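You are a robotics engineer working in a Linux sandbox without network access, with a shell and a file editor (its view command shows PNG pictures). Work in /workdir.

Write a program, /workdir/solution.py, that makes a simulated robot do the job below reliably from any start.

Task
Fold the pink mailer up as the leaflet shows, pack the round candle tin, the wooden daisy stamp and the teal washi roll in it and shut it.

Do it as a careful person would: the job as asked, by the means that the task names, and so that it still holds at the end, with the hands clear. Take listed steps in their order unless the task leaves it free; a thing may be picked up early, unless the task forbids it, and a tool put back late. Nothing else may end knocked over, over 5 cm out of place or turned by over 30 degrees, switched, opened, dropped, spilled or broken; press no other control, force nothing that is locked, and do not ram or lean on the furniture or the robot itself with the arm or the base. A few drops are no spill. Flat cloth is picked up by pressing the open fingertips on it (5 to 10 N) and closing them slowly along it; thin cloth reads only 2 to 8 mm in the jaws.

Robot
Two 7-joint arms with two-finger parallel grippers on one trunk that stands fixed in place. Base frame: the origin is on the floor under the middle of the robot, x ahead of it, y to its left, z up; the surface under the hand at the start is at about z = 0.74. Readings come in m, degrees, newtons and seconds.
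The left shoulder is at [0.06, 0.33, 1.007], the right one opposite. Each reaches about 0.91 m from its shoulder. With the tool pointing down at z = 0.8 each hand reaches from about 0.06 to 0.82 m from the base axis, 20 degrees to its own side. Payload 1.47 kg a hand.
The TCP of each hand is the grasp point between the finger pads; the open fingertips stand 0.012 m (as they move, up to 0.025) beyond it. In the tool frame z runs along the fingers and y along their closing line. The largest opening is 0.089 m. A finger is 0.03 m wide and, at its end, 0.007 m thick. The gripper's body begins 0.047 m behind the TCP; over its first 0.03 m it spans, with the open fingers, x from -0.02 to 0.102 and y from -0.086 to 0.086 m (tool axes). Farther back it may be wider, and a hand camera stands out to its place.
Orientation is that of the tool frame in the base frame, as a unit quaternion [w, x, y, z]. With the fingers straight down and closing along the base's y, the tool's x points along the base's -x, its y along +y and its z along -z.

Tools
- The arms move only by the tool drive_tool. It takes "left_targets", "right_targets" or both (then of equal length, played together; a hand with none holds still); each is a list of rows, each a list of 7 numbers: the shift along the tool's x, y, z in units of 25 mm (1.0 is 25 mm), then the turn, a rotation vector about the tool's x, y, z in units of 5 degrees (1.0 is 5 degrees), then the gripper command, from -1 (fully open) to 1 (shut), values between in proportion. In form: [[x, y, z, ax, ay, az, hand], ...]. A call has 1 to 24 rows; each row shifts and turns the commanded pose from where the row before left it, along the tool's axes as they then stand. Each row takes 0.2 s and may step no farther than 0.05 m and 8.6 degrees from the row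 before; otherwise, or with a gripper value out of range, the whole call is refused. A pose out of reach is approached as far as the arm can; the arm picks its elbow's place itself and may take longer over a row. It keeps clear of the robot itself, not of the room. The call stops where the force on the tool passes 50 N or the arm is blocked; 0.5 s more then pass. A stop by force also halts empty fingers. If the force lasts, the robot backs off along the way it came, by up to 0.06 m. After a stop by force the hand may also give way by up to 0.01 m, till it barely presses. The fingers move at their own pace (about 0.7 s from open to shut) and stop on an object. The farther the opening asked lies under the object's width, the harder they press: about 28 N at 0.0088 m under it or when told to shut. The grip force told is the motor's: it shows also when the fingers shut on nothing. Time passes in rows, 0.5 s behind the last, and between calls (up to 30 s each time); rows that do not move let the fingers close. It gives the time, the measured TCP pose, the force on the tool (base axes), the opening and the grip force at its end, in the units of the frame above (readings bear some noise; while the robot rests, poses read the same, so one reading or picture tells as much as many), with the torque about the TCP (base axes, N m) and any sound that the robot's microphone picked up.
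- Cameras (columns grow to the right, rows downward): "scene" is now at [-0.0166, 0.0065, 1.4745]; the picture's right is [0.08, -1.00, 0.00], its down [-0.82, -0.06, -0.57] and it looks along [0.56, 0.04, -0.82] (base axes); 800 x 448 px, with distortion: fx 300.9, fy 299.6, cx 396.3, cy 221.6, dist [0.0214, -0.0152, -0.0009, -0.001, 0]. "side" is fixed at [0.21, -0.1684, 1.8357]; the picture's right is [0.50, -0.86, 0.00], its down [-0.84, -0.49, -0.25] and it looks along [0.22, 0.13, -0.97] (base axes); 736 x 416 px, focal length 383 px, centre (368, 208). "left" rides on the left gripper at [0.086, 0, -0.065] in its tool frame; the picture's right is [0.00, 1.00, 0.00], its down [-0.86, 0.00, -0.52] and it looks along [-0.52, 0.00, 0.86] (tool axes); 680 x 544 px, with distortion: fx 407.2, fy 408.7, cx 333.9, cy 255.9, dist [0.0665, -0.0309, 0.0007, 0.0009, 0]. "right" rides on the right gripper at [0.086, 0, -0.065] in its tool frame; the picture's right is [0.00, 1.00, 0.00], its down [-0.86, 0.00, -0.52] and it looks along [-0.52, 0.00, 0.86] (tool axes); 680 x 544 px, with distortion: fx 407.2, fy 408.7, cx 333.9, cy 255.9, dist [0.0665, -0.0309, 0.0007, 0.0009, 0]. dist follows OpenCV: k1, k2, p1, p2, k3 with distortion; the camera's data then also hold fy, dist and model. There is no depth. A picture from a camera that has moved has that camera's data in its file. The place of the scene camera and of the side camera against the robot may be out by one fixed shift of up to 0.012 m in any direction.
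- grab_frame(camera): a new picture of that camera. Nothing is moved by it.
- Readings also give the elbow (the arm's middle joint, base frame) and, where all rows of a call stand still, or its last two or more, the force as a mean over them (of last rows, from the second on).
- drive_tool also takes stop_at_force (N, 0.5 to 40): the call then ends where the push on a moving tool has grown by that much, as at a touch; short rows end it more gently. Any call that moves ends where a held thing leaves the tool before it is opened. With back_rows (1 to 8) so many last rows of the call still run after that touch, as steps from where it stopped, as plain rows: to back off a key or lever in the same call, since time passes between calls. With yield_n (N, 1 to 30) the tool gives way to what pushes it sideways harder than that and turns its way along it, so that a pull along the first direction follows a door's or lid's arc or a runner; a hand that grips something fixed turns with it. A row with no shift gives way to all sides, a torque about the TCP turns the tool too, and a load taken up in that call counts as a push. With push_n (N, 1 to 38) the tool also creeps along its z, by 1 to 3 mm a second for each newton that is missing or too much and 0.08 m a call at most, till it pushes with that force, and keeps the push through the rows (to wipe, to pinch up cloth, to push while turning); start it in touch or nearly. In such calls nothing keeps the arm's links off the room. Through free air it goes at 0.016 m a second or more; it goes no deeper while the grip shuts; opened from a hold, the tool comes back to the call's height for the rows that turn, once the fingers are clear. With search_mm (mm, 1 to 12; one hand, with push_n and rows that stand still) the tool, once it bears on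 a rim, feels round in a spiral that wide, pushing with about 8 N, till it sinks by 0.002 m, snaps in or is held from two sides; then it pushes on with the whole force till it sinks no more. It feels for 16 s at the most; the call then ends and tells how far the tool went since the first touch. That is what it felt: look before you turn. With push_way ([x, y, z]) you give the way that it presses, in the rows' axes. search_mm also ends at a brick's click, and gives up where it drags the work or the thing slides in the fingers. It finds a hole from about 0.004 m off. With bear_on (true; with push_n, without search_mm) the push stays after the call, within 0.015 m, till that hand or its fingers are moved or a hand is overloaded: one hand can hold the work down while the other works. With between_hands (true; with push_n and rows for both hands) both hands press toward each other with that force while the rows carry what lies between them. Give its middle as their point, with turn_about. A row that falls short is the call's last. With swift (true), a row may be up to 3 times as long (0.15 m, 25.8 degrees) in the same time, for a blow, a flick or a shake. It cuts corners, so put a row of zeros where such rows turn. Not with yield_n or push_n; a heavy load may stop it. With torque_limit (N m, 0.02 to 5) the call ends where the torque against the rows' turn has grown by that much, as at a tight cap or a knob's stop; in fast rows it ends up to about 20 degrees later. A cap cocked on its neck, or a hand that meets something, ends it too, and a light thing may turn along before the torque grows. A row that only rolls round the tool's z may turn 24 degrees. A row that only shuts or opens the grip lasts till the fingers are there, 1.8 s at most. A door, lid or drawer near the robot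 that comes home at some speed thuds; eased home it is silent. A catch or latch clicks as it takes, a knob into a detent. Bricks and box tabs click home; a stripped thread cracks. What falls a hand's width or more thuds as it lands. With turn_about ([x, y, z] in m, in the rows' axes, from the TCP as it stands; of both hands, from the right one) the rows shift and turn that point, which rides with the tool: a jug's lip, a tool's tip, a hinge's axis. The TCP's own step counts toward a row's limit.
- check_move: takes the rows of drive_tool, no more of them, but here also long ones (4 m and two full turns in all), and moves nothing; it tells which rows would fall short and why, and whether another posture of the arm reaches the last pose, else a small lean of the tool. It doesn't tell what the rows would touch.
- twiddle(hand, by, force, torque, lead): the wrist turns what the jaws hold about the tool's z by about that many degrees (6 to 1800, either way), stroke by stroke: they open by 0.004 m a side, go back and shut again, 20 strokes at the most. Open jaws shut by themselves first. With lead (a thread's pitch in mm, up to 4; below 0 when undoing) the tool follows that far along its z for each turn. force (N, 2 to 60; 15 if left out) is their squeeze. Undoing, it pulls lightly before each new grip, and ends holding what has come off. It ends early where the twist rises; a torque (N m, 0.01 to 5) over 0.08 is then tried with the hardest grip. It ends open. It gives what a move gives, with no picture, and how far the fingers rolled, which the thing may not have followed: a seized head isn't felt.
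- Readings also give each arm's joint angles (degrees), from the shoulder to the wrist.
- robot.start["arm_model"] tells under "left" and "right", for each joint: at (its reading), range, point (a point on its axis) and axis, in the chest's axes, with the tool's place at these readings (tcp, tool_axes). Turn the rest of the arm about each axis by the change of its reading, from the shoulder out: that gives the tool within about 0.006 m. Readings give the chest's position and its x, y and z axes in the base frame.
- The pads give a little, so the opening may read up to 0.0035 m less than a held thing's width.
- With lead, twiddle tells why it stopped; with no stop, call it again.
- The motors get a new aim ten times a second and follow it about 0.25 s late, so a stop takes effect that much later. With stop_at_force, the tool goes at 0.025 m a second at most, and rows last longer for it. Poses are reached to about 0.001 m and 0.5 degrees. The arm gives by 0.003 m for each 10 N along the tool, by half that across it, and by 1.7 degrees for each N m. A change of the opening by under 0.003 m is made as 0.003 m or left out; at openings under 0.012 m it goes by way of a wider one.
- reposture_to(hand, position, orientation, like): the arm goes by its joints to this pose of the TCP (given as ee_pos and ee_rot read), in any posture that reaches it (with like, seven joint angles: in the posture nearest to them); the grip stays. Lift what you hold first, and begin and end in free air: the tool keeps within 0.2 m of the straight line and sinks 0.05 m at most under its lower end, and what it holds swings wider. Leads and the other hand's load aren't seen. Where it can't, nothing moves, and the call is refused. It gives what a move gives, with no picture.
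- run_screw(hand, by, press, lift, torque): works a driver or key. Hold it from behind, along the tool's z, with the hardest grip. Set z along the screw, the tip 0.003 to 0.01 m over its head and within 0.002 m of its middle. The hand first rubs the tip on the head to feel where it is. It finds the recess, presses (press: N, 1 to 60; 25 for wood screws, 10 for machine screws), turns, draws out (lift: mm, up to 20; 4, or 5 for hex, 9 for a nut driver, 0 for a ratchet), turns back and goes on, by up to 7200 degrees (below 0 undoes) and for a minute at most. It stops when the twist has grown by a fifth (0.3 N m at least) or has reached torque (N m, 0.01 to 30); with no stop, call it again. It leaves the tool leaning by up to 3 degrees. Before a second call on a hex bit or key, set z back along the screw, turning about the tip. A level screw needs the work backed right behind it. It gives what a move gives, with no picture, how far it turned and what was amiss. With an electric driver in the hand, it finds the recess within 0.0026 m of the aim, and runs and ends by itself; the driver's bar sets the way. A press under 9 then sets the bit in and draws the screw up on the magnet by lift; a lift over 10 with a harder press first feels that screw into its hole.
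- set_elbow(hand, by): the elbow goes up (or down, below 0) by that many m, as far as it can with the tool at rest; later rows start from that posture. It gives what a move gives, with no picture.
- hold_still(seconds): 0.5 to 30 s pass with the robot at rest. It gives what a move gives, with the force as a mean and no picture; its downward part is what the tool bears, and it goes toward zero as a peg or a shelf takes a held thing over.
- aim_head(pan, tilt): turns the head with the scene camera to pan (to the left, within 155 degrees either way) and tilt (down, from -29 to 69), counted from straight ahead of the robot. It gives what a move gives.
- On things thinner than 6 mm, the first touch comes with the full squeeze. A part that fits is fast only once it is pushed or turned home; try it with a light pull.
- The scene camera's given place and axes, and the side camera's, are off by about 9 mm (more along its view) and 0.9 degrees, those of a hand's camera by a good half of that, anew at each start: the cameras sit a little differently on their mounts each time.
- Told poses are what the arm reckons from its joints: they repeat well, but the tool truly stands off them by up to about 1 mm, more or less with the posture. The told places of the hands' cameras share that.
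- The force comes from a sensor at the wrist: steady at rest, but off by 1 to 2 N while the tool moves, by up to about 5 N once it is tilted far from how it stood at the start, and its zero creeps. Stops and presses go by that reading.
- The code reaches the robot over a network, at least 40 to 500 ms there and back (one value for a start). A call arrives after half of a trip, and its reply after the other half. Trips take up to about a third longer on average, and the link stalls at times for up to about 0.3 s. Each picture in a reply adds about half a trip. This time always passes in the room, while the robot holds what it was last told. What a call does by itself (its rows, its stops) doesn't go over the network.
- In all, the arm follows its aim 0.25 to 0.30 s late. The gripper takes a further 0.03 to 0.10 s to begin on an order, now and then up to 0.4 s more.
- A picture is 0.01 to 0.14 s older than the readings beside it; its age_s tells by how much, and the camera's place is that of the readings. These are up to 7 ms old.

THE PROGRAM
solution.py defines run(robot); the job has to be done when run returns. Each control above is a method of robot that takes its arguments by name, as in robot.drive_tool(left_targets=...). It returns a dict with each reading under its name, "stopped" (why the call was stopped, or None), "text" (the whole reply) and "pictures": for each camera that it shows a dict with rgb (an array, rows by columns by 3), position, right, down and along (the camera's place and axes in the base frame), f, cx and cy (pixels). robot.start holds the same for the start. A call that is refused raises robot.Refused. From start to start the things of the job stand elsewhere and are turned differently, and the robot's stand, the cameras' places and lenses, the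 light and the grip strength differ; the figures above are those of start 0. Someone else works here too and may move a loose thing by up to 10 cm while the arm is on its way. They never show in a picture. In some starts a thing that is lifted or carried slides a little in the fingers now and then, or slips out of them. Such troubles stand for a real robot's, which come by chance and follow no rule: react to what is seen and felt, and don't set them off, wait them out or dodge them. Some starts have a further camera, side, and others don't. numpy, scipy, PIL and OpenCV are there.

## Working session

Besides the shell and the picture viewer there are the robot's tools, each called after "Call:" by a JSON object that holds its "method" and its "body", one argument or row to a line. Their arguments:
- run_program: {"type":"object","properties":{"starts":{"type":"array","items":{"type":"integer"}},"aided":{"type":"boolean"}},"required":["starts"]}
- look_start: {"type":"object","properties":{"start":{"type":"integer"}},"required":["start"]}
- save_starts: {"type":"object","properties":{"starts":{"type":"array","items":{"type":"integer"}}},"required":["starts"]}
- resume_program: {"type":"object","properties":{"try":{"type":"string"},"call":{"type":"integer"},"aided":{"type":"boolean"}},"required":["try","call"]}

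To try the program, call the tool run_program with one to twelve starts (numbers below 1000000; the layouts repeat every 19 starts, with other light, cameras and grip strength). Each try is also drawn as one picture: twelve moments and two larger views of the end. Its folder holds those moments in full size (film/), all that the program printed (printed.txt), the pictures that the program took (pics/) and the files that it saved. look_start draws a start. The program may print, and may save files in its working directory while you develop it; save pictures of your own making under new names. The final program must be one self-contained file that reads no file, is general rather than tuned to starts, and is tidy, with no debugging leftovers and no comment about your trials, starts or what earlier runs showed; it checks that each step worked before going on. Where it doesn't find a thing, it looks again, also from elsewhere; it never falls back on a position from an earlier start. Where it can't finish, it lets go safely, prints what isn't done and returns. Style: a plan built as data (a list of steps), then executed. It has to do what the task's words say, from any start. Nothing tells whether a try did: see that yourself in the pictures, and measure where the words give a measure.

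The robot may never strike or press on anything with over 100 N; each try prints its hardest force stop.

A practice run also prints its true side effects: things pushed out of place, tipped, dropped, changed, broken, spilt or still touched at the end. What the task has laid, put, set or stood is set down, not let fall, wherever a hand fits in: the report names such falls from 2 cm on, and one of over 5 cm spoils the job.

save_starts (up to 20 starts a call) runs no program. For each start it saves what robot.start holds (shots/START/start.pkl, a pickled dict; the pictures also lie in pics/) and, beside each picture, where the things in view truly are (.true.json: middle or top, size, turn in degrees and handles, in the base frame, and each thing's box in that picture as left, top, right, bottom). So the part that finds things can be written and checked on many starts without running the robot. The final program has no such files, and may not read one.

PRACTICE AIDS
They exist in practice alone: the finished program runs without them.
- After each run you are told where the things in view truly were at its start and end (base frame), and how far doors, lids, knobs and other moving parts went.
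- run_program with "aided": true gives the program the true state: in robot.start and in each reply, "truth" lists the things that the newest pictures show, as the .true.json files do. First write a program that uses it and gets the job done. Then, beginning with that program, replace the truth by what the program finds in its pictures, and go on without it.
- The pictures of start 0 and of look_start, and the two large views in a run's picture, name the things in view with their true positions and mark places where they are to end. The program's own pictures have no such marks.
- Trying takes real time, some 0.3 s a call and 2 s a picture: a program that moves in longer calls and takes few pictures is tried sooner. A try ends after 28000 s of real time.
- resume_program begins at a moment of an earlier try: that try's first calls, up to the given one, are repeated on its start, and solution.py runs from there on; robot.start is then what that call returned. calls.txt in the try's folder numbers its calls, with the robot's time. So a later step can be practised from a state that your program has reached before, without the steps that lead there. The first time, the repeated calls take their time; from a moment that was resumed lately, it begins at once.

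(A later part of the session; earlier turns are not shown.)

```bash
cd /workdir; cat src/a_core.py src/c_job.py
```

```text
import re
from collections import namedtuple

import cv2
import numpy as np
from scipy.spatial import cKDTree
from scipy.spatial.transform import Rotation

# Lengths are in mm, angles in degrees, forces in N.
HAND = {1: 'right', -1: 'left'}
TABLE = 740.0
CARD = 2.9
OPEN = 88.7
UP = np.array([0.0, 0.0, 1.0])

Way = namedtuple('Way', 'p R gap')


class Trouble(Exception):
    """A step did not go as it should."""


class Stopped(Trouble):
    """A move ended early."""


# ---------------------------------------------------------------- geometry

def cos(angle):
    return np.cos(np.radians(angle))


def sin(angle):
    return np.sin(np.radians(angle))


def wrap(angle):
    return (angle + 180.0) % 360.0 - 180.0


def unit(v):
    return np.asarray(v, float) / np.linalg.norm(v)


def turn(axis, angle):
    return Rotation.from_rotvec(unit(axis) * np.radians(angle)).as_matrix()


def turn_between(Ra, Rb):
    """Rotation vector from Ra to Rb, in the axes of Ra."""
    return np.degrees(Rotation.from_matrix(Ra.T @ Rb).as_rotvec())


def span(first, last, step):
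    return np.linspace(first, last, int(np.ceil(abs(last - first) / step)) + 1)


def tool_axes(facing, lean=(0, 0)):
    """Fingers down, hand camera toward the bearing 'facing', wrist leaning toward +x and +y."""
    R = turn(UP, facing) @ np.diag([1.0, -1.0, -1.0])
    tilt = np.hypot(*lean)
    return turn([-lean[1], lean[0], 0], tilt) @ R if tilt > 1e-9 else R


def facing_and_lean(R):
    back = -R[:, 2]
    level = np.hypot(back[0], back[1])
    lean = back[:2] / max(level, 1e-9) * np.degrees(np.arctan2(level, back[2]))
    upright = tool_axes(0, lean).T @ R
    return -np.degrees(np.arctan2(upright[1, 0], upright[0, 0])), lean


def finger_reach(gap):
    """How far the fingertips stand beyond the TCP."""
    return np.interp(gap, [0, 10, 22, 44, 67, 89], [24.4, 25.1, 25.3, 23.9, 19.5, 12.7])


def tip_extent(R, direction, gap=0.0):
    """How far the outline of the fingertips reaches from their middle in a direction."""
    return 15.0 * abs(R[:, 0] @ direction) + (6.5 + gap / 2) * abs(R[:, 1] @ direction)


class Frame:
    """A frame on the table top; with side = -1 its x axis is mirrored."""

    def __init__(self, x, y, yaw, side=1):
        self.x, self.y, self.yaw, self.side = x, y, yaw, side
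        self.origin = np.array([x, y, TABLE])
        self.axes = turn(UP, yaw) @ np.diag([side, 1.0, 1.0])

    def mirrored(self, side):
        return Frame(self.x, self.y, self.yaw, side)

    def world(self, point):
        return self.origin + np.asarray(point, float) @ self.axes.T

    def local(self, point):
        return (np.asarray(point, float) - self.origin) @ self.axes

    def way(self, point, facing=0, lean=(0, 0), gap=0.0, on=(0, 0, 0)):
        """The pose that puts the spot 'on' (tool axes, from the middle of the fingertips) at point."""
        R = tool_axes(facing, lean)
        tcp = np.asarray(point, float) - R @ (np.asarray(on, float) + [0, 0, finger_reach(gap)])
        return Way(self.world(tcp), self.axes @ R @ np.diag([1.0, self.side, 1.0]), gap)


def shifted(way, by, gap=None):
    return Way(way.p + by, way.R, way.gap if gap is None else gap)


def tip_of(way):
    return way.p + way.R[:, 2] * finger_reach(way.gap)


def glide(side, start, goal, parts=4):
    """Poses on the way to goal that roll that side's wrist the way that keeps it inside its range."""
    ends = []
    for way in (start, goal):
        facing, lean = facing_and_lean(way.R)
        ends.append(np.r_[way.p, side * (wrap(side * facing - 30) + 30), lean])
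    between = [ends[0] + (ends[1] - ends[0]) * t for t in np.linspace(0, 1, parts + 1)[1:]]
    return [Way(v[:3], tool_axes(v[3], v[4:]), goal.gap) for v in between]


# ---------------------------------------------------------------- arms

class Arm:
    """Kinematics and give of one arm."""
    REST = np.array([30.0, 15, 0, 100, 0, 70, 20])
    JOINT_STIFFNESS = np.array([450.0, 1200, 2000, 720, 700, 1500, 1e5]) * 1000

    def __init__(self, start, hand):
        model = start['arm_model'][hand]
        chest, axes = np.array(start['chest position']), np.array(start['chest axes'])
        self.at = np.array(model['at'])
        self.low, self.high = np.array(model['range']).T
        self.points = (np.array(model['point']) @ axes + chest) * 1000
        self.axes = np.array([unit(a) for a in np.array(model['axis']) @ axes])
        self.tcp = (np.array(model['tcp']) @ axes + chest) * 1000
        u, _, v = np.linalg.svd((np.array(model['tool_axes']) @ axes).T)
        self.R = u @ v

    def forward(self, joints):
        turns = Rotation.from_rotvec(self.axes * np.radians(joints - self.at)[:, None]).as_matrix()
        R, t = np.eye(3), np.zeros(3)
        points, axes = np.empty((7, 3)), np.empty((7, 3))
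        for i in range(7):
            points[i], axes[i] = R @ self.points[i] + t, R @ self.axes[i]
            R = R @ turns[i]
            t = points[i] - R @ self.points[i]
        return R @ self.tcp + t, R @ self.R, points, axes

    def solve(self, way, roll):
        """Joint angles for a pose, near the resting posture with the wrist rolled so, and the miss."""
        rest = np.r_[self.REST[:6], roll]
        joints = rest.copy()
        for i in range(50):
            p, R, points, axes = self.forward(joints)
            miss = np.r_[way.p - p, 300 * np.radians(R @ turn_between(R, way.R))]
            J = np.vstack([np.cross(axes, p - points).T, 300 * axes.T])
            inverse = J.T @ np.linalg.inv(J @ J.T + 100 * np.eye(6))
            step = inverse @ miss
            if i < 40:
                pull = 0.3 * np.radians(rest - joints) * [1, 1, 1, 0.3, 0.5, 0.3, 0.1]
                step += pull - inverse @ (J @ pull)
            step *= min(1.0, 0.35 / max(np.abs(step).max(), 1e-9))
            joints = np.clip(joints + np.degrees(step), self.low + 1, self.high - 1)
        return joints, np.linalg.norm(miss)

    def limbs(self, joints, gap):
        """Balls that fill the hand and the arm: rows of x, y, z and radius."""
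        p, R, points, axes = self.forward(joints)
        end, half = finger_reach(gap), gap / 2
        hand = [(-40, 0, -104, 22), (92, 0, -83, 22), (62, 0, -108, 12), (0, 0, -180, 44), (0, 0, -225, 50)]
        for way in (1, -1):
            hand += [(x, way * (half + 3 + back / 9), end - back, 5 + back / 9)
                     for x in (-11, 0, 11) for back in (4, 12, 21, 31, 42)]
            hand += [(x, way * (half + 15), end - 52, 14) for x in (-6, 6)]
            hand += [(0, way * (38 + 0.39 * gap), -45 - 0.2 * gap, 18), (0, way * 24, -76, 32),
                     (0, way * 24, -105, 32), (0, way * 12, -140, 40)]
        hand = np.array(hand, float)
        arm = [(*(points[5] + way * 30 * axes[5]), 55) for way in (1, -1)]
        for first, last, radius in ((5, 3, 62), (3, 1, 75)):
            arm += [(*(points[first] + t * (points[last] - points[first])), radius) for t in np.linspace(0, 1, 9)]
        return np.vstack([np.c_[p + hand[:, :3] @ R.T, hand[:, 3]], arm])

    def give(self, joints):
        """mm that the fingertips yield for each N on them."""
        p, R, points, axes = self.forward(joints)
        J = np.cross(axes, p + 24 * R[:, 2] - points).T
        return J / self.JOINT_STIFFNESS @ J.T + R * [0.18, 0.18, 0.3] @ R.T


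class Rig:
    """The robot, driven by poses; hands are named by their side, 1 right and -1 left."""

    def __init__(self, robot):
        self.robot, self.last = robot, robot.start
        self.arm = {side: Arm(robot.start, hand) for side, hand in HAND.items()}
        self.aim = {side: self.pose(side) for side in HAND}
        self.zero = {side: np.zeros(3) for side in HAND}
        self.bearing = set()
        self.heard = ''

    def reading(self, side, name):
        return np.array(self.last[HAND[side] + '_' + name])

    def pose(self, side):
        w, x, y, z = self.reading(side, 'ee_rot')
        R = Rotation.from_quat([x, y, z, w]).as_matrix()
        return Way(self.reading(side, 'ee_pos') * 1000, R, self.opening(side))

    def opening(self, side):
        return float(self.reading(side, 'finger_gap')) * 1000

    def joints(self, side):
        return self.reading(side, 'joint angles')

    def force(self, side):
        return self.reading(side, 'wrist_force') - self.zero[side]

    def give(self, side):
        return self.arm[side].give(self.joints(side))

    def limbs(self):
        return np.vstack([self.arm[side].limbs(self.joints(side), self.opening(side)) for side in HAND])

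    def settle(self, side):
        """In free air: take the measured pose as the aim, and the force reading as zero."""
        self.aim[side] = self.pose(side)._replace(gap=self.aim[side].gap)
        self.zero[side] = self.reading(side, 'wrist_force')

    def rows_for(self, ways, step, swing):
        """Rows of drive_tool from the aims through the poses, and for each row the pose that it makes for."""
        rows, bound_for, aim = {side: [] for side in ways}, [], dict(self.aim)
        for k in range(max(len(path) for path in ways.values())):
            legs = {side: (aim[side], path[min(k, len(path) - 1)]) for side, path in ways.items()}
            count = max(max(np.linalg.norm(b.p - a.p) / step, np.linalg.norm(turn_between(a.R, b.R)) / swing)
                        for a, b in legs.values())
            count = max(1, int(np.ceil(count - 1e-6)))
            bound_for += [k] * count
            for side, (a, b) in legs.items():
                spin, R = turn_between(a.R, b.R) / count, a.R
                grip = np.clip(1 - 2 * b.gap / OPEN, -1, 1)
                for _ in range(count):
                    rows[side].append([float(v) for v in (*(R.T @ (b.p - a.p) / count / 25), *(spin / 5), grip)])
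                    R = R @ Rotation.from_rotvec(np.radians(spin)).as_matrix()
                aim[side] = b
        return rows, bound_for

    def drive(self, ways, step=40.0, swing=8.0, carrying=False, **options):
        """Play the poses of one or both hands, at most step mm and swing degrees a row."""
        rows, bound_for = self.rows_for(ways, step, swing)
        for first in range(0, len(bound_for), 24):
            targets = {HAND[side] + '_targets': r[first:first + 24] for side, r in rows.items()}
            self.last = self.robot.drive_tool(**targets, **options)
            self.heard += self.last['text']
            why = self.last['stopped'] or ('out of reach' if 'out of reach' in self.last['text'] else None)
            if why:
                bearing = {side: [self.aim[side]] for side in self.bearing - set(ways)}
                for side in HAND:
                    gap = ways[side][min(bound_for[first], len(ways[side]) - 1)].gap if side in ways else None
                    self.aim[side] = self.pose(side)._replace(gap=self.aim[side].gap if gap is None else gap)
                if 'left the tool' not in why:
                    raise Stopped(why)
                if carrying:
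                    raise Trouble('it slipped from the fingers')
                if bearing:
                    self.drive(bearing, 3)
                row = re.search(r'row (\d+)', why)
                k = bound_for[min(first + int(row[1]), len(bound_for)) - 1] if row else bound_for[first]
                return self.drive({side: path[min(k, len(path) - 1):] for side, path in ways.items()}, step, swing)
        for side, path in ways.items():
            self.aim[side] = path[-1]

    def feel(self, side, way, force, step=4.0, **options):
        """Go toward a pose till something is met; tells whether it was."""
        try:
            self.move(side, way, step=step, stop_at_force=force, **options)
        except Stopped:
            return True
        return False

    def mind(self, side, most):
        if np.linalg.norm(self.force(side)) > most:
            raise Trouble('the card resists more than it should')

    def move(self, side, *path, **options):
        self.drive({side: list(path)}, **options)

    def nudge(self, side, by, gap=None, **options):
        self.move(side, shifted(self.aim[side], np.asarray(by, float), gap), **options)

    def travel(self, goals, height=150.0):
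        """Through free air: up to a height of the TCP over the table, across, and down to the goals."""
        paths = {}
        for side, goal in goals.items():
            self.settle(side)
            up, over = (shifted(way, UP * max(0.0, TABLE + height - way.p[2])) for way in (self.aim[side], goal))
            paths[side] = [self.drawn_in(side, way) for way in (up, *glide(side, up, over))] + [goal]
        self.drive(paths)
        for side in goals:
            self.settle(side)

    def posture(self, side, way):
        """The resting posture for a pose, and by how much it misses it."""
        facing, _ = facing_and_lean(way.R)
        return self.arm[side].solve(way, 20 - (wrap(side * facing - 30) + 30))

    def unwind(self, side, goal):
        """Go to goal by the joints, into the resting posture."""
        joints, _ = self.posture(side, goal)
        x, y, z, w = Rotation.from_matrix(goal.R).as_quat()
        self.last = self.robot.reposture_to(hand=HAND[side], position=(goal.p / 1000).tolist(),
                                            orientation=[float(w), float(x), float(y), float(z)],
                                            like=joints.tolist())
        self.settle(side)

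    def press(self, side, spot, force):
        """From just above, bear on a spot so that the fingers feel this force."""
        self.move(side, shifted(spot, 5 * UP), step=10)
        self.settle(side)
        self.bearing.add(side)
        self.move(side, shifted(spot, -self.give(side) @ force * 0.9), step=4)
        self.nudge(side, -self.give(side) @ (force - self.force(side)), step=3)
        if abs(self.force(side)[2] - force[2]) > 0.4 * force[2]:
            raise Trouble('the holding hand does not bear as it should')

    def insist(self, side, way, first, most):
        """Press down to a pose against a load of first to most N, making up for the give of the arm."""
        give = self.give(side) @ UP
        self.move(side, shifted(way, -first * give), step=5)
        for _ in range(2):
            more = min((self.pose(side).p - way.p)[2] / give[2], most - self.force(side)[2])
            if more < 2.5:
                return
            self.nudge(side, -more * give, step=3)

    def dwell(self, seconds):
        self.last = self.robot.hold_still(seconds=seconds)

    def ease(self, side, rise=25.0):
        """Take the load off a pressing hand and lift it."""
        self.bearing.discard(side)
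        free = self.pose(side)._replace(gap=self.aim[side].gap)
        self.move(side, free, shifted(free, 6 * UP), shifted(free, rise * UP), step=10)
        self.settle(side)

    def drawn_in(self, side, way):
        """The pose, shifted toward the shoulder as far as it takes to bring the wrist well within reach."""
        out = way.p - 247 * way.R[:, 2] - self.arm[side].points[1]
        too_far = np.hypot(*out[:2]) - np.sqrt(705 ** 2 - out[2] ** 2)
        return shifted(way, -max(too_far, 0) * unit([*out[:2], 0]))

    def reaches(self, side, way):
        return np.allclose(self.drawn_in(side, way).p, way.p)


# ---------------------------------------------------------------- what is known, and looking

CAMERAS = ('left', 'right', 'scene')
AHEAD = Frame(0.0, 0.0, -90.0)

Load = namedtuple('Load', 'side name taken_at')


class Job:
    """The robot and all that it has seen."""

    def __init__(self, robot):
        self.rig = Rig(robot)
        self.mounts = {name: np.zeros(6) for name in CAMERAS}
        self.desk = self.box = self.route = self.clutter = self.load = None
        self.angles, self.things, self.locked = {}, {}, set()

    def view(self, name):
        """A picture; one that is washed out is taken again."""
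        for _ in range(3):
            picture = self.rig.robot.grab_frame(camera=name)['pictures'][name]
            if np.mean(picture['rgb'][::4, ::4, 0] >= 254) < 0.15:
                break
        return View(name, picture, self.mounts[name], self.rig.limbs())

    def look(self, *guesses, cameras=CAMERAS):
        """Measure the mailer's place and folds; each guess gives angles that some creases may have by now."""
        views = [self.view(name) for name in cameras]
        worked = {name for guess in guesses for name in guess}
        fits = [measure(views, self.box, {**self.angles, **guess}, worked) for guess in guesses or [{}]]
        fit = max(fits, key=lambda fit: overlap(views, fit.box, fit.angles))
        if fit.agreement < 0.5:
            raise Trouble('the mailer is not seen where it should be')
        self.box, self.angles = fit.box, fit.angles
        return views

    def look_past(self, side):
        """Measure the mailer while one hand is over it."""
        self.look(cameras=(HAND[-side], 'scene'))

    def perch(self, side):
        """From where a hand's camera overlooks the mailer, with the hand clear of it."""
        middle = Frame(np.clip(self.box.x, 440, 560), np.clip(self.box.y, -80, 80), -90, side)
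        return middle.way((190, 20, 245), 0, (12, 0), OPEN)

    def withdraw(self, *sides):
        """Take hands back to their perches, and their arms into the resting posture."""
        rig = self.rig
        for side in sides:
            if side in rig.bearing:
                rig.ease(side)
            if np.linalg.norm(rig.aim[side].p - self.perch(side).p) > 15:
                rig.travel({side: self.perch(side)}, 255)
            if abs(rig.posture(side, rig.aim[side])[0] - rig.joints(side))[[0, 2]].max() > 50:
                rig.nudge(side, 60 * UP)
                rig.unwind(side, rig.aim[side])
                rig.move(side, self.perch(side))

    def stand_wide(self):
        """Both hands out to the sides, so that the head sees the whole table."""
        self.rig.travel({side: wide_way(side) for side in HAND}, 255)


def wide_way(side):
    return AHEAD.mirrored(side).way((440, 450, 310), 90, (0, -30), OPEN)


def measure(views, box, angles, worked):
    """Fit the mailer where it last was; if that is poor, also where the last view shows it."""
    slack = {name: 3.0 for name in PANELS if name != 'floor' and angles} | dict.fromkeys(worked, 20.0)
    fit = fit_mailer(views, box, angles, slack)
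    if fit.agreement < 0.7:
        rough = rough_place(views[-1], box, angles, box.yaw + np.arange(-45, 46, 5), 150)
        fit = max(fit, fit_mailer(views, rough, angles, slack), key=lambda fit: fit.agreement)
    return fit
```

```bash
cd /workdir; cat src/f_fold.py src/g_lid.py
```

```text
# ---------------------------------------------------------------- folding the walls
# Each fold is written for the right hand; for the left one the mailer's frame is mirrored.

Hold = namedtuple('Hold', 'point facing lean gap push')


def come_over(job, side, way_in):
    """Bring a hand high over the pose that way_in gives for the mailer's frame, look again, and give that pose."""
    job.rig.travel({side: shifted(way_in(job.box.mirrored(side)), 90 * UP)}, 255)
    job.look_past(side)
    return way_in(job.box.mirrored(side))


def hold_down(job, side, hold):
    """Bear on the mailer with one hand, and see where that leaves it."""
    rise = tip_extent(tool_axes(hold.facing, hold.lean), UP, hold.gap) if hold.point[2] < WALL else 0.0
    way = come_over(job, side, lambda frame: frame.way(hold.point + rise * UP, hold.facing, hold.lean, hold.gap))
    job.rig.move(side, shifted(way, 90 * UP), shifted(way, 30 * UP), step=25)
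    job.rig.press(side, way, job.box.mirrored(side).axes @ hold.push)
    job.angles.pop('floor', None)
    job.look_past(side)


def swung(frame, way, pivot, axis, angle):
    """A pose turned about a line of the frame."""
    R = turn(frame.axes @ axis * frame.side, angle)
    pivot = frame.world(pivot)
    return Way(pivot + R @ (way.p - pivot), R @ way.R, way.gap)


def front_wall(job, side):
    """Lift the front wall from beneath, where it overhangs the table, and press it far over so that it stays up."""
    rig, frame = job.rig, job.box.mirrored(side)

    def at(y, z, lean):
        return frame.way((55, y, z), 90, (0, lean), on=(15, 0, 0))

    def arc(angle):
        return at(-HALF_WIDTH - 48 * cos(angle) - 1.5 * sin(angle), 1.5 + 48 * sin(angle) - 1.5 * cos(angle), -25)

    if job.desk.local(frame.world((55, -104, 0)))[1] > -9:
        raise Trouble('the front wall does not overhang the table')
    rig.travel({side: at(-130, 20, -25)})
    rig.move(side, at(-125, -17, -25), at(-104, -17, -25), *map(arc, span(-10, 105, 11)), step=12)
    for _ in range(2):
        rig.move(side, at(-30, 46, -15), at(-12, 42, -5), at(3, 32, 0), step=10)
        rig.insist(side, at(8, 21, 0), 12, 17)
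        rig.move(side, at(-5, 40, 0), at(-35, 45, -25), at(-60, 49, -25), step=15)
    rig.move(side, at(-90, 50, -25), step=15)


def pinch_front(job, side, x, height, lean=0.0):
    rig = job.rig
    grip = job.box.mirrored(side).way((x, -HALF_WIDTH, height), 0, (lean, 0))
    rig.travel({side: shifted(grip, (82 - height) * UP, 36)})
    rig.move(side, shifted(grip, 0, 36), step=15)
    rig.mind(side, 8)
    rig.move(side, grip)
    if not 1.5 < rig.opening(side) < 5:
        raise Trouble('the front wall is not between the fingers')
    return grip


def station(job):
    """Where the folding goes on once the front wall stands."""
    inset = np.clip(STATION_X - job.desk.x, HALF_WIDTH + 15, 200)
    return Frame(*job.desk.world([job.route[-1, 0], inset, 0])[:2], job.desk.yaw)


STATION_X = 495.0


def crease_back(job, side):
    """With the back wall held down, tip the rest up by the front wall, so that the back wall stays raised
    enough for a finger to get under it; then set the mailer down at its station."""
    rig, frame = job.rig, job.box.mirrored(side)
    grip = pinch_front(job, side, 50, 30, 35)

    def raised(angle):
        return swung(frame, grip, (0, HALF_WIDTH, 1.5), (1, 0, 0), -angle)

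    rig.move(side, *map(raised, span(0, 50, 4)), *map(raised, span(50, 20, 5)))
    job.withdraw(-side)
    placed = station(job).mirrored(side).way((50, -HALF_WIDTH, 30), 0, (35, 0))
    rig.move(side, *map(raised, span(20, 1, 4)), shifted(placed, UP), placed, step=12)
    rig.nudge(side, 0, 30)
    job.box = station(job)


def back_wall(job, side):
    """Lift the lid and back wall from beneath, and press the wall far over."""
    rig, frame = job.rig, job.box.mirrored(side)

    def at(angle, radius, x, lean):
        point = (x, HALF_WIDTH + radius * cos(angle) + 1.5 * sin(angle), 1.5 + radius * sin(angle) - 1.5 * cos(angle))
        return frame.way(point, 90, lean, on=(-15, 0, 0))

    rig.travel({side: frame.way((110, 228, 50), 90, (40, -8), on=(-15, 0, 0))})
    rig.move(side, at(10, 165, 91, (40, -8)), *(at(a, 145, 91, (40, 0.4 * a - 12)) for a in span(12, 50, 7)),
             *(at(a, 140, 88, (40, 8)) for a in span(57, 85, 7)), at(92, 125, 80, (38, 18)),
             at(95, 95, 65, (30, 22)), at(97, 70, 50, (25, 24)), at(100, 52, 42, (20, 25)), step=15)
    give = rig.give(side) @ frame.axes
    for _ in range(2):
        rig.move(side, *(shifted(at(a, 52, 36, (8, 25)), -give @ [0, 5, up])
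                         for a, up in ((115, 2), (130, 6), (145, 10))), step=8)
        rig.insist(side, at(160, 52, 36, (8, 25)), 20, 26)
        rig.dwell(3)
        rig.move(side, *(at(a, 50, 38, (10, 27)) for a in span(150, 100, 10)), step=10)
    rig.move(side, at(95, 50, 55, (28, 25)), at(75, 55, 75, (42, 22)), step=10)
    rig.move(side, *(frame.way(p, 90, (45, 15)) for p in ((95, 118, 35), (180, 125, 50))))


def ear(job, side, end):
    """Sweep an ear in with the shut fingers, till it nearly meets its wall."""
    rig, frame = job.rig, job.box.mirrored(side)

    def at(angle, radius=34.0):
        late = np.clip((angle - 30) / 110, 0, 1)
        lean = (40 - 15 * late, -22 * late * end)
        R = tool_axes(180, lean)
        outward, normal = np.array([cos(angle), -end * sin(angle), 0]), np.array([sin(angle), end * cos(angle), 0])
        hinge = np.array([EAR_HINGE, end * (HALF_WIDTH + 2), 18 + tip_extent(R, UP)])
        return frame.way(hinge + radius * outward + (CARD / 2 + tip_extent(R, normal)) * normal, 180, lean)

    behind = shifted(at(15), frame.axes @ [-5, 62 * end, 0])
    rig.travel({side: shifted(behind, frame.axes @ [30, 0, 30])})
    rig.move(side, behind, at(15), *map(at, span(30, 164, 15)), step=12)
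    rig.move(side, *(at(a, 30) for a in span(155, 50, 15)), step=12)
    rig.nudge(side, frame.axes @ [40, 0, 40])


def front_ear(job, side):
    ear(job, side, -1)


def back_ear(job, side):
    ear(job, side, 1)


def right_back_wall(job, side):
    """Push the back wall upright again, or its ears would stand too high for the sides to roll over them."""
    rig, frame = job.rig, job.box.mirrored(side)

    def at(x, behind):
        return frame.way((x, HALF_WIDTH + CARD / 2 + 7 + behind, 21), 180, (58, 0))

    rig.travel({side: shifted(at(150, 18), 30 * UP)})
    rig.move(side, at(125, 16), at(94, 16), step=12)
    rig.feel(side, at(94, -6), 7, 2)
    rig.move(side, at(94, 8), at(125, 10), shifted(at(150, 18), 30 * UP), step=15)


def crease_side(job, side):
    """Roll the mailer onto a side flap, so that the flap stays raised enough for a finger to get under it."""
    come_over(job, side, lambda frame: frame.way((50, -HALF_WIDTH, 18), gap=36))
    rig, frame = job.rig, job.box.mirrored(side)
    grip = pinch_front(job, side, 50, 18)

    def rolled(angle):
        return swung(frame, shifted(grip, UP * min(angle / 5, 2)), (HALF_LENGTH, 0, 1.5), (0, 1, 0), angle)

    rig.move(side, *map(rolled, span(0, 52, 4)), *map(rolled, span(52, 0, 6)))
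    rig.nudge(side, 0, 30)
    rig.nudge(side, 60 * UP)


def side_wall(job, side):
    """Raise the side flap, roll it over the ears between the open fingers, pinch its tabs into their slots,
    and press it home from above."""
    rig, frame = job.rig, job.box.mirrored(side)

    def inner_tip(x, z, lean, gap):
        return frame.way((x, 0, z), 90, (lean, -6), gap, on=(0, -gap / 2, 0))

    def under(angle, radius, gap):
        return inner_tip(HALF_LENGTH + radius * cos(angle), radius * sin(angle), 42, gap)

    def over(angle):
        reach, lean = np.interp(angle, (110, 150), (40, 47)), np.interp(angle, (60, 150), (42, 3))
        top = min(max(angle / 2, angle - 12), 98)
        x = HALF_LENGTH - 6.9 * sin(top) - reach * sin(angle) + 1.5 * cos(angle)
        z = 59.5 + 6.9 * cos(top) + reach * cos(angle) + 1.5 * sin(angle)
        return inner_tip(x, z, lean, (100.3 - x) / cos(lean) if angle > 65 else 60)

    rig.travel({side: under(14, 150, 0)})
    rig.move(side, under(5, 135, 0), under(6, 106, 0),
             *(under(a, 104, np.clip(1.2 * (a - 25), 0, 60)) for a in span(12, 90, 6)), step=12)
    rig.move(side, *map(over, span(15, 144, 6)), step=8)
    rig.heard = ''
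    for gap, z in ((33, 13), (30, 14), (27, 16), (24, 18), (21, 20), (18, 22.5), (15, 25), (12, 27)):
        rig.move(side, inner_tip(100.3 - gap, z, 0, gap))
    rig.move(side, frame.way((95, 0, 27), 90, (0, -6)))
    thickness = rig.opening(side)
    rig.nudge(side, 0, 24)
    rig.nudge(side, 46 * UP)
    if not 7 < thickness < 13:
        raise Trouble('the inner wall did not come down against the ears')
    top = frame.way((95, 0, 61), 90, (0, -3))
    rig.move(side, shifted(top, 12 * UP, 24), shifted(top, 10 * UP))
    rig.move(side, top, shifted(top, -28 * rig.give(side) @ UP), step=4)
    rig.move(side, top, shifted(top, 20 * UP), step=8)
    if 'click' in rig.heard:
        job.locked.add(side)


# ---------------------------------------------------------------- the lid

LID_HINGE = np.array([0, HALF_WIDTH, WALL + CARD / 2])
LID_LENGTH = LID_END - HALF_WIDTH - WALL


def lid_axes(tilt):
    """Columns: across the lid, along it from its hinge, and out of its inner face; tilt is forward from upright."""
    return turn((1, 0, 0), tilt) @ np.array([[1.0, 0, 0], [0, 0, -1], [0, 1, 0]])


def wing(job, side):
    """Fold a wing over onto the lid; the lid, which gives easily, first leans on the other hand."""
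    rig, frame = job.rig, job.box.mirrored(side)

    def at(angle, tilt, off=0.0):
        lean = np.interp(angle, (0, 90, 170), (45, 35, 15)), np.interp(angle, (0, 90, 170), (15, 0, -10))
        axes = lid_axes(tilt)
        normal = axes @ [sin(angle), 0, -cos(angle)]
        point = LID_HINGE + axes @ [WING_HINGE + 36 * cos(angle), 62, 36 * sin(angle)]
        return frame.way(point + normal * (CARD / 2 + off + tip_extent(tool_axes(90, lean), normal)), 90, lean)

    tilt = job.angles['lid']
    behind = at(0, tilt, 22)
    rig.travel({side: shifted(behind, frame.axes @ [45, 0, 35])}, 220)
    rig.move(side, behind, at(0, tilt), step=15)
    for stretch in (((5, -20), (10, -5), (15, 5), (30, 8), (45, 8), (60, 8), (75, 6)),
                    ((90, 0), (105, -10), (115, -25), (120, -40), (120, -55))):
        rig.move(side, *(at(*pose) for pose in stretch), step=8)
        rig.mind(side, 14)
    rig.move(side, at(125, -70), at(135, -76), at(150, -76), step=8)
    rig.move(side, at(120, -60), at(100, -45), at(80, -35), at(75, -35, 25), step=12)


def tuck_flap(job, side):
    """Pinch the tuck flap and fold it forward."""
    rig, frame = job.rig, job.box.mirrored(side)

    def at(tilt, angle, lean, gap):
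        point = LID_HINGE + lid_axes(tilt) @ [0, LID_LENGTH, 0] + lid_axes(tilt + angle) @ [30, 20, -CARD / 2]
        way = frame.way(point, 0, (0, -lean), gap, on=(0, -max(gap, CARD) / 2, 0))
        return swung(frame, way, point, lid_axes(lean)[:, 2], -18)

    fork = frame.way((30, 150, 160), 0, (18, 0), 80)
    rig.travel({side: shifted(fork, 50 * UP)}, 255)
    rig.move(side, fork, frame.way((30, 105, 170), 0, (18, 0), 70), *(at(-10, 10, 0, gap) for gap in (50, 25, 0)), step=12)
    if not 1.5 < rig.opening(side) < 5:
        raise Trouble('the tuck flap is not between the fingers')
    rig.move(side, *(at(-10 - 60 * u, 10 + 100 * u, 40 * u, 0) for u in span(0, 1, 0.08)), step=10)
    rig.dwell(3)
    rig.move(side, *(at(-70 + 36 * u, 110 - 58 * u, 40 - 22 * u, 0) for u in span(0, 1, 0.15)), step=10)
    rig.nudge(side, 0, 30)
    rig.nudge(side, -45 * rig.aim[side].R[:, 2])


def shut(job, side):
    """Bring the lid forward, squeeze the tuck flap under it, lead that in behind the front wall, press the lid down."""
    rig, frame = job.rig, job.box.mirrored(side)

    def on_lid(tilt, reach):
        return LID_HINGE + lid_axes(tilt) @ [0, reach, -CARD / 2]

    def behind(tilt, reach, gap, lean=0.0):
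        return frame.way(on_lid(tilt, reach), 0, (0, -lean), gap, on=(0, -gap / 2, 0))

    def astride(tilt, reach, angle, radius=31):
        front = LID_HINGE + lid_axes(tilt) @ [0, LID_LENGTH, 0] + lid_axes(tilt + angle) @ [0, radius, -CARD / 2]
        _, ahead, down = on_lid(tilt, reach) - front
        return behind(tilt, reach, np.hypot(ahead, down), np.degrees(np.arctan2(down, ahead)))

    fork = frame.way((0, 152, 128), 0, (0, 0), 86, on=(0, -43, 0))
    rig.travel({side: shifted(fork, 75 * UP)}, 255)
    rig.move(side, fork, *(behind(t, 88, 80) for t in span(-20, 15, 9)), step=12)
    rig.move(side, *(behind(t, 88, 76) for t in span(25, 55, 10)), step=8)
    rig.mind(side, 14)
    for stretch in (((55, 86, 55), (55, 83, 70, 29), (55, 80, 85, 27), (55, 76, 100, 25), (56, 72, 114, 24)),
                    ((62, 72, 114, 24), (69, 72, 112, 24)), ((74, 72, 108, 22), (78, 72, 102, 20)),
                    ((78, 72, 90, 18), (78, 74, 75, 14))):
        rig.move(side, *(astride(*pose) for pose in stretch), step=6)
        rig.mind(side, 14)
    rig.move(side, behind(78, 78, 48, 8), behind(79, 84, 54), behind(84, 88, 54), behind(88, 88, 54), step=4)
    rig.mind(side, 14)
    rig.move(side, behind(92, 88, 54), behind(97, 88, 54), step=3)
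    rig.move(side, behind(75, 88, 64), shifted(behind(75, 88, 64), 60 * UP), step=10)
```

```bash
cd /workdir; cat src/d_table.py src/b_things.py src/b_model.py
```

```text
# ---------------------------------------------------------------- surveying and making room

MIDDLE = np.array([0.0, 55.0, 0.0])
INSET = 84.0


def survey(job):
    """Find the flat blank, true up the cameras on it, and find the table's front edge."""
    rig = job.rig
    rig.drive({side: [Way(np.array([400.0, -300.0 * side, TABLE + 320]), rig.aim[side].R, OPEN)] for side in HAND})
    for side in HAND:
        rig.unwind(side, wide_way(side))
    rig.last = rig.robot.aim_head(pan=0, tilt=52)
    views = [job.view('scene')]
    rough = rough_place(views[0], Frame(550, 0, 0), {}, np.arange(0, 360, 5), 400)
    middle = rough.world(MIDDLE)
    over = Frame(np.clip(middle[0], 480, 540), np.clip(middle[1], -80, 100), -90)
    for point, facing, lean in (((140, 10, 290), 90, (15, -25)), ((200, 30, 270), 180, (45, 0)),
                                ((130, 30, 290), 0, (0, 0))):
        rig.travel({side: over.mirrored(side).way(point, facing, lean, OPEN) for side in HAND})
        views += [job.view(name) for name in HAND.values()]
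    start = fit_mailer(views[1:], rough, {}, {}, (40, 25, 15)).box
    fit = fit_mailer(views, start, {}, {}, (40, 25, 14, 8, 5, 3, 2, 2), CAMERAS)
    if min(fit_mailer([view], fit.box, {}, {}, (2,)).agreement for view in views) < 0.55:
        raise Trouble('the pictures of the flat mailer do not agree')
    job.box, job.mounts, job.desk = fit.box, fit.mounts, front_edge(views[1:])
    if job.desk is None:
        raise Trouble("the table's front edge is not seen")


def take_stock(job):
    """With the whole table in view, find the mailer, the things to pack, and what else stands there."""
    job.stand_wide()
    view = job.look(cameras=('scene',))[0]
    for name, kind in KINDS.items():
        job.things[name] = find_thing(view, kind, np.array([job.desk.x + 200, 0, 0]), 680)

    def known(points):
        near = [np.linalg.norm(points[..., :2] - thing.p[:2], axis=-1) < 55 for thing in job.things.values()]
        return (off_blank(job.box.local(points)) < 12) | np.any(near, 0)

    job.clutter = clutter(view, job.desk, known)


def blank_at(desk, pose):
    """The mailer's frame for a pose of its middle: x, y and turn in the desk's frame."""
    yaw = desk.yaw + pose[2]
    origin = desk.world([pose[0], pose[1], 0]) - turn(UP, yaw) @ MIDDLE
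    return Frame(origin[0], origin[1], wrap(yaw))


def pose_of(desk, box):
    return np.r_[desk.local(box.world(MIDDLE))[:2], wrap(box.yaw - desk.yaw)]


def gaps_to_blank(poses, points):
    """For poses of the blank and points in the desk's frame, how far each point lies outside it."""
    offset = (points[:, :2] @ [1, 1j]) - (poses[..., :2] @ [1, 1j])[..., None]
    local = offset * np.exp(-1j * np.radians(poses[..., 2:]))
    return off_blank(np.stack([local.real, local.imag + MIDDLE[1]], -1))


def room_to_fold(points, across):
    """How far points of the desk's frame lie outside the room that the folding takes at this place."""
    x, y = abs(points[..., 0] - across), points[..., 1]
    return np.minimum(np.maximum(x - 265, y - 290), np.maximum(x - 185, y - 480))


def along(corners, count=12):
    """Poses along the legs between corner poses."""
    share = np.linspace(0, 1, count + 1)[1:, None]
    legs = corners[..., :-1, None, :] * (1 - share) + corners[..., 1:, None, :] * share
    return legs.reshape(*corners.shape[:-2], -1, 3)


def plan_route(desk, box, clutter_points, things):
    """Corner poses that take the blank to the front edge, square to it, past what stands on the table."""
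    fixed = desk.local(clutter_points)
    fixed = fixed[(abs(fixed[:, 0]) < 650) & (fixed[:, 1] < 650)]
    loose = desk.local([thing.p for thing in things.values()])
    places = np.arange(-70.0, 71, 5)
    crowding = [np.maximum(130 - room_to_fold(fixed, x), 0).max(initial=0) for x in places]
    across = places[np.argmin(np.square(crowding) / 60 + abs(places))]
    rim = np.concatenate([panel.outline for panel in PANELS.values()]) @ [1, 1j] - 1j * MIDDLE[1]

    def cost(corners):
        poses = along(corners)
        length = np.repeat(np.linalg.norm(np.diff(corners, axis=1) * [1, 1, 2.5], axis=2), 12, 1) / 12
        overhang = -(poses[..., 1] + (rim * np.exp(1j * np.radians(poses[..., 2:]))).imag.min(-1))
        pinch = np.maximum(35 - gaps_to_blank(poses, fixed).min(-1, initial=35), 0)
        stray = np.maximum(np.hypot(poses[..., 0], poses[..., 1] + desk.x - 400) - 230, 0)
        swept = (gaps_to_blank(poses, loose).min(1) < 45).sum(-1)
        return (length * (1 + (pinch / 6) ** 2 + (np.maximum(overhang - 40, 0) / 15) ** 2 + (stray / 20) ** 2)
                ).sum(1) + 120 * swept

    start, routes, chance = pose_of(desk, box), [], np.random.default_rng(0)
    for end in (0.0, 360.0 * np.sign(start[2])):
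        best = np.linspace(start, [across, INSET + MIDDLE[1], end], 4)
        for spread in np.geomspace(90, 8, 9):
            tries = best + chance.normal(size=(60, 4, 3)) * spread * [1, 1, 0.3] * [[0], [1], [1], [0]]
            tries[0] = best
            costs = cost(tries)
            best = tries[costs.argmin()]
        routes.append((costs.min(), best))
    return min(routes, key=lambda route: route[0])[1]


def free_spot(job, name, side):
    """The nearest spot where a thing is out of the mailer's way and easy to take up again."""
    desk = job.desk
    x, y = np.meshgrid(np.arange(-640.0, 641, 12), np.arange(45.0, 460, 12))
    spots = np.c_[x.ravel(), y.ravel(), np.zeros(x.size)]
    others = desk.local([thing.p for other, thing in job.things.items() if other != name])
    room = np.min([gaps_to_blank(np.vstack([job.route[:1], along(job.route)]), spots).min(0) - 62,
                   room_to_fold(spots, job.route[-1, 0]) - 38,
                   cKDTree(desk.local(job.clutter)).query(spots)[0] - 48,
                   cKDTree(others).query(spots)[0] - 85,
                   670 - np.linalg.norm((desk.world(spots) - job.rig.arm[side].points[1])[:, :2], axis=1)], 0)
    way_there = np.linalg.norm(spots - desk.local(job.things[name].p), axis=1)
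    best = np.argmin(way_there + 40 * np.maximum(-room, 0) + np.maximum(15 - room, 0))
    if room[best] < -15:
        raise Trouble('there is no free spot for the ' + KINDS[name].title)
    return desk.world(spots[best])


def in_the_way(job):
    """The things to pack that the blank would sweep, or that stand where it is to be folded."""
    names = []
    for name, thing in job.things.items():
        spot = job.desk.local(thing.p)
        gaps = gaps_to_blank(np.vstack([job.route[:1], along(job.route)]), spot[None])[:, 0]
        if gaps.min() < min(45, gaps[0] - 2) or gaps[0] < 20 or room_to_fold(spot, job.route[-1, 0]) < 25:
            names.append(name)
    return names


def make_room(job):
    take_stock(job)
    job.route = plan_route(job.desk, job.box, job.clutter, job.things)
    for name in in_the_way(job):
        set_aside(job, name, *hover_over(job, name))
        job.withdraw(1, -1)


def drag(job, goal):
    """With a hand pressing on it on either side, slide the flat blank toward a pose of its middle."""
    rig, desk = job.rig, job.desk
    start = pose_of(desk, job.box)
    stroke = np.r_[goal[:2] - start[:2], wrap(goal[2] - start[2])] * [1.1, 1.1, 1.15]

    def hands(share, rise):
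        x, y, _ = start + share * stroke
        frame = Frame(*desk.world([x, y - 10, 0])[:2], desk.yaw + (share - 0.5) * stroke[2])
        return {side: frame.mirrored(side).way((92, 0, CARD + 2 + rise), 0, (8, 0)) for side in HAND}

    rig.travel(hands(0, 12), 70)
    depth = {side: -rig.give(side) @ (6 * UP) for side in HAND}
    rig.drive({side: [shifted(way, depth[side])] for side, way in hands(0, 0).items()}, step=4)
    if not all(2 < rig.force(side)[2] < 16 for side in HAND):
        raise Trouble('the hands do not bear on the flat mailer as they should')
    shares = span(0, 1, 1 / max(np.hypot(*stroke[:2]) / 6, abs(stroke[2]) / 2, 1))[1:]
    rig.drive({side: [*(shifted(hands(share, 0)[side], depth[side]) for share in shares), hands(1, 3)[side],
                      hands(1, 40)[side], shifted(hands(1, 190)[side], desk.axes @ [60 * side, 0, 0], OPEN)]
               for side in HAND})
    job.box = blank_at(desk, start + stroke / [1.1, 1.1, 1.15])


def at_the_edge(job):
    x, y, turned = pose_of(job.desk, job.box) - job.route[-1]
    return abs(x) < 20 and abs(y) < 5 and abs(wrap(turned)) < 2.5


def slide_to_edge(job):
    """Follow the route stroke by stroke, looking after each."""
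    job.withdraw(1, -1)
    job.look()
    ahead = along(job.route, 30)
    for _ in range(24):
        if at_the_edge(job):
            return
        offsets = ahead - pose_of(job.desk, job.box)
        sizes = np.maximum(np.hypot(offsets[:, 0], offsets[:, 1]) / 70, abs(wrap(offsets[:, 2])) / 36)
        if sizes.min() > 0.7:
            raise Trouble('the mailer has left its route')
        nearest = sizes.argmin()
        last = nearest + np.argmax(np.r_[sizes[nearest:], 2] > 1) - 1
        drag(job, ahead[last])
        ahead = ahead[nearest:]
        job.look()
    raise Trouble('the mailer does not follow the hands')


# ---------------------------------------------------------------- the things to pack and the table

Kind = namedtuple('Kind', 'title length width height rings face tint latitude')
Thing = namedtuple('Thing', 'p yaw score')

# Seen from above: radii of the circles on the top, a band of it, that band's red and blue, and their latitude.
KINDS = {
    'tin': Kind('round candle tin', 53, 53, 22, (21, 26.5), (8, 19), (0.01, -0.03), 0.08),
    'roll': Kind('teal washi roll', 46, 46, 16, (16, 23), (17.5, 21.5), (-0.65, 0.08), 0.30),
    'stamp': Kind('wooden daisy stamp', 52, 38, 18, (12.5,), (15, 18), (0.14, -0.22), 0.10),
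}


def edge_field(view, points, cell):
    """For a grid of points the direction of the edges there, as a complex number of twice that angle."""
    spots = view.project(points)
    field, strength = 0, 0
    for channel, weight in ((view.light, 1.0), (view.red, 1.5), (view.blue, 1.5)):
        down, across = np.gradient(sample(channel, spots), cell)
        field = field + (weight * (down + 1j * across)) ** 2
        strength = strength + weight ** 2 * (down ** 2 + across ** 2)
    grain = 0.03 * min(view.scale(points.mean((0, 1))), 1.0)
    return field / (strength + grain ** 2) * (sample(view.hidden, spots, 1.0) == 0)


def find_thing(view, kind, middle, reach, base=0.0):
    """The likeliest place of a thing within reach of middle, standing at the height base."""
    cell = 1.0 if reach <= 150 else 2.0
    points = grid_about(middle, reach + 32, cell, base + kind.height)
    field = edge_field(view, points, cell)
    offsets = grid_about((0, 0), 30, cell)[..., :2] @ [1, 1j]
    radius = np.abs(offsets)

    def mean_of(image, weights, factor=1.0):
        kernel = np.float32(weights * factor / weights.sum())
        return cv2.filter2D(np.float32(image), -1, kernel)

    rings = sum(np.exp(-0.5 * ((radius - r) / max(1.0, 0.7 * cell)) ** 2) for r in kind.rings)
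    twice = 2 * np.angle(offsets)
    score = mean_of(field.real, rings, np.cos(twice)) + mean_of(field.imag, rings, np.sin(twice))
    spots = view.project(points)
    off = np.hypot(sample(view.red, spots) - kind.tint[0], sample(view.blue, spots) - kind.tint[1])
    band = (radius >= kind.face[0]) & (radius <= kind.face[1])
    score = np.maximum(score, 0) * mean_of(1 / (1 + (off / kind.latitude / 1.5) ** 4), band)
    score[np.linalg.norm(points[..., :2] - middle[:2], axis=2) > reach] = 0
    row, column = np.unravel_index(score.argmax(), score.shape)
    yaw = 0.0
    if kind.length != kind.width:
        yaws = np.arange(0.0, 180.0)
        ends = np.linspace(-0.4, 0.4, 15)
        fits = 0
        for normal, half, length in ((1, kind.length / 2, kind.width), (1j, kind.width / 2, kind.length)):
            for way in (1, -1):
                turned = normal * np.exp(1j * np.radians(yaws))[:, None]
                edge = turned * (way * half + 1j * ends * length) / cell
                at = np.stack([column + edge.imag, row + edge.real], -1)
                fits = fits + ((sample(field.real, at) + 1j * sample(field.imag, at)) / turned ** 2).real.mean(1)
        yaw = float(yaws[fits.argmax()])
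    return Thing(points[row, column] - kind.height * UP, yaw, float(score[row, column]))


def front_edge(views):
    """A frame on the table's front edge: x along it to the robot's right, y into the table."""
    x, y = np.meshgrid(np.arange(200.0, 640), np.arange(-400.0, 401, 10), indexing='ij')
    rise = np.zeros(x[6:].shape)
    for view in views:
        spots = view.project(np.stack([x, y, np.full_like(x, TABLE)], -1))
        light, seen = sample(view.light, spots), sample(view.hidden, spots, 1.0) == 0
        grey = np.hypot(sample(view.red, spots), sample(view.blue, spots)) < 0.12
        rise += np.clip(light[6:] - light[:-6], 0, 1.5) * (grey[6:] & seen[6:] & seen[:-6])
    best = 0.0, None
    for skew in np.arange(-12, 12.1, 0.25):
        shifts = np.round(y[0] * np.tan(np.radians(skew))).astype(int)
        total = sum(np.roll(column, shift) for column, shift in zip(rise.T, shifts))
        total = np.convolve(total, np.ones(5) / 5, 'same')
        if total.max() > max(best[0], 10.0):
            best = total.max(), Frame(x[total.argmax() + 3, 0], 0.0, skew - 90)
    return best[1]


def clutter(view, desk, known):
    """Points behind the table's edge where the view shows neither bare table nor a place that 'known' marks.
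    The leaflet is as pale as the table, so its pink drawings are given a margin."""
    cell = 4.0
    points = grid_about((600, 0), 800, cell)[75:326]
    spots = view.project(points)
    light = sample(view.light, spots)
    smooth = cv2.medianBlur(np.uint8(np.clip(light * 80 - 200, 0, 255)), 9) / 80 + 2.5
    tinted = np.hypot(sample(view.red, spots), sample(view.blue, spots)) > 0.16
    odd = (abs(light - smooth) > 0.13) | tinted | (sample(view.hidden, spots, 1.0) > 0)
    odd &= ~known(points) & (desk.local(points)[..., 1] > 20)
    _, labels, stats, _ = cv2.connectedComponentsWithStats(np.uint8(odd))
    area = stats[labels, cv2.CC_STAT_AREA] * cell ** 2 * odd
    boards = cv2.dilate(np.uint8((area > 4000) & (sample(view.card, spots) > 0.5)), np.ones((15, 15), np.uint8))
    return points[::3, ::3][cv2.dilate(np.uint8(area > 250) | boards, np.ones((2, 2), np.uint8))[::3, ::3] > 0]

# ---------------------------------------------------------------- the mailer
# Its frame: origin in the middle of the floor panel, y toward the lid, z up from the table.

HALF_LENGTH, HALF_WIDTH, WALL, LID_END = 98.3, 56.5, 57.9, 224.0
EAR_HINGE, WING_HINGE = 95.0, 86.8

Panel = namedtuple('Panel', 'parent outward hinge outline')


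def bow(centre, radius, first, last):
    return [(centre[0] + radius * cos(a), centre[1] + radius * sin(a)) for a in span(first, last, 18)]


def both_sides(half):
    return half + [(-x, y) for x, y in reversed(half)]


def blank():
    """Each panel as it lies in the flat blank, with the crease that joins it to its parent."""
    lid_hinge = HALF_WIDTH + WALL
    panels = {
        'floor': Panel(None, None, None, both_sides([(HALF_LENGTH, -HALF_WIDTH), (HALF_LENGTH, HALF_WIDTH)])),
        'front': Panel('floor', (0, -1), HALF_WIDTH,
                       both_sides([*bow((0, -114), 10, 80, 0), (EAR_HINGE, -114), (EAR_HINGE, -HALF_WIDTH)])),
        'back': Panel('floor', (0, 1), HALF_WIDTH, both_sides([(EAR_HINGE, HALF_WIDTH), (EAR_HINGE, lid_hinge)])),
        'lid': Panel('back', (0, 1), lid_hinge, both_sides([(WING_HINGE, lid_hinge), (WING_HINGE, LID_END)])),
        'tuck': Panel('lid', (0, 1), LID_END, both_sides([(82.5, LID_END), *bow((62.5, 255), 20, 0, 90)])),
    }
    ear = [(EAR_HINGE, 59), (143, 59), (146, 63), (146, 96), (122, 109.5), (EAR_HINGE, 111.5)]
    inner = [(163.2, 52.8), (217.5, 50), (217.5, 41), (220.7, 38), (220.7, 21), (217.5, 18)]
    wing = [(WING_HINGE, 116.5), (94, 118.3), (105, 124), (114.5, 132.5), (126.5, 148.5), (135.5, 164),
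            (135.5, 200), (WING_HINGE, 217)]
    for side in (1, -1):
        parts = {
            ('ear', side, -1): ('front', EAR_HINGE, [(x, -y) for x, y in ear]),
            ('ear', side, 1): ('back', EAR_HINGE, ear),
            ('outer', side): ('floor', HALF_LENGTH,
                              [(HALF_LENGTH, -57.3), (156.3, -57.3), (156.3, 57.3), (HALF_LENGTH, 57.3)]),
            ('top', side): (('outer', side), 156.3, [(156.3, -53), (163.2, -53), (163.2, 53), (156.3, 53)]),
            ('inner', side): (('top', side), 163.2, [(x, -y) for x, y in inner] + inner[::-1]),
            ('wing', side): ('lid', WING_HINGE, wing),
        }
        for name, (parent, hinge, outline) in parts.items():
            panels[name] = Panel(parent, (side, 0), hinge, [(side * x, y) for x, y in outline])
    return panels


PANELS = blank()


def placements(angles):
    """For each panel the turn and shift that take it from the flat blank to its folded place.
    The floor's own angle is how far it is tipped up about its back crease."""
    tipped, heel = turn((-1, 0, 0), angles.get('floor', 0.0)), np.array([0, HALF_WIDTH, CARD / 2])
    placed = {'floor': (tipped, heel - tipped @ heel)}
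    for name, panel in PANELS.items():
        if panel.parent:
            outward = np.array([*panel.outward, 0.0])
            pivot = outward * panel.hinge + CARD / 2 * UP
            fold = turn(np.cross(outward, UP), angles.get(name, 0.0))
            R, t = placed[panel.parent]
            placed[name] = (R @ fold, t + R @ (pivot - fold @ pivot))
    return placed


def distance_table():
    """On a 2 mm grid about the flat blank, how far each point lies outside it (below 0: inside)."""
    card = np.zeros((601, 601), np.uint8)
    for panel in PANELS.values():
        cv2.fillPoly(card, [np.round(np.array(panel.outline)[:, ::-1] / 2 + 300).astype(np.int32)], 1)
    return 2 * (cv2.distanceTransform(1 - card, cv2.DIST_L2, 5) - cv2.distanceTransform(card, cv2.DIST_L2, 5))


DISTANCES = distance_table()


def off_blank(points):
    """How far points, given in the mailer's frame, lie outside the flat blank."""
    cells = np.clip(np.round(points[..., :2] / 2 + 300).astype(int), 0, 600)
    return DISTANCES[cells[..., 0], cells[..., 1]]
```

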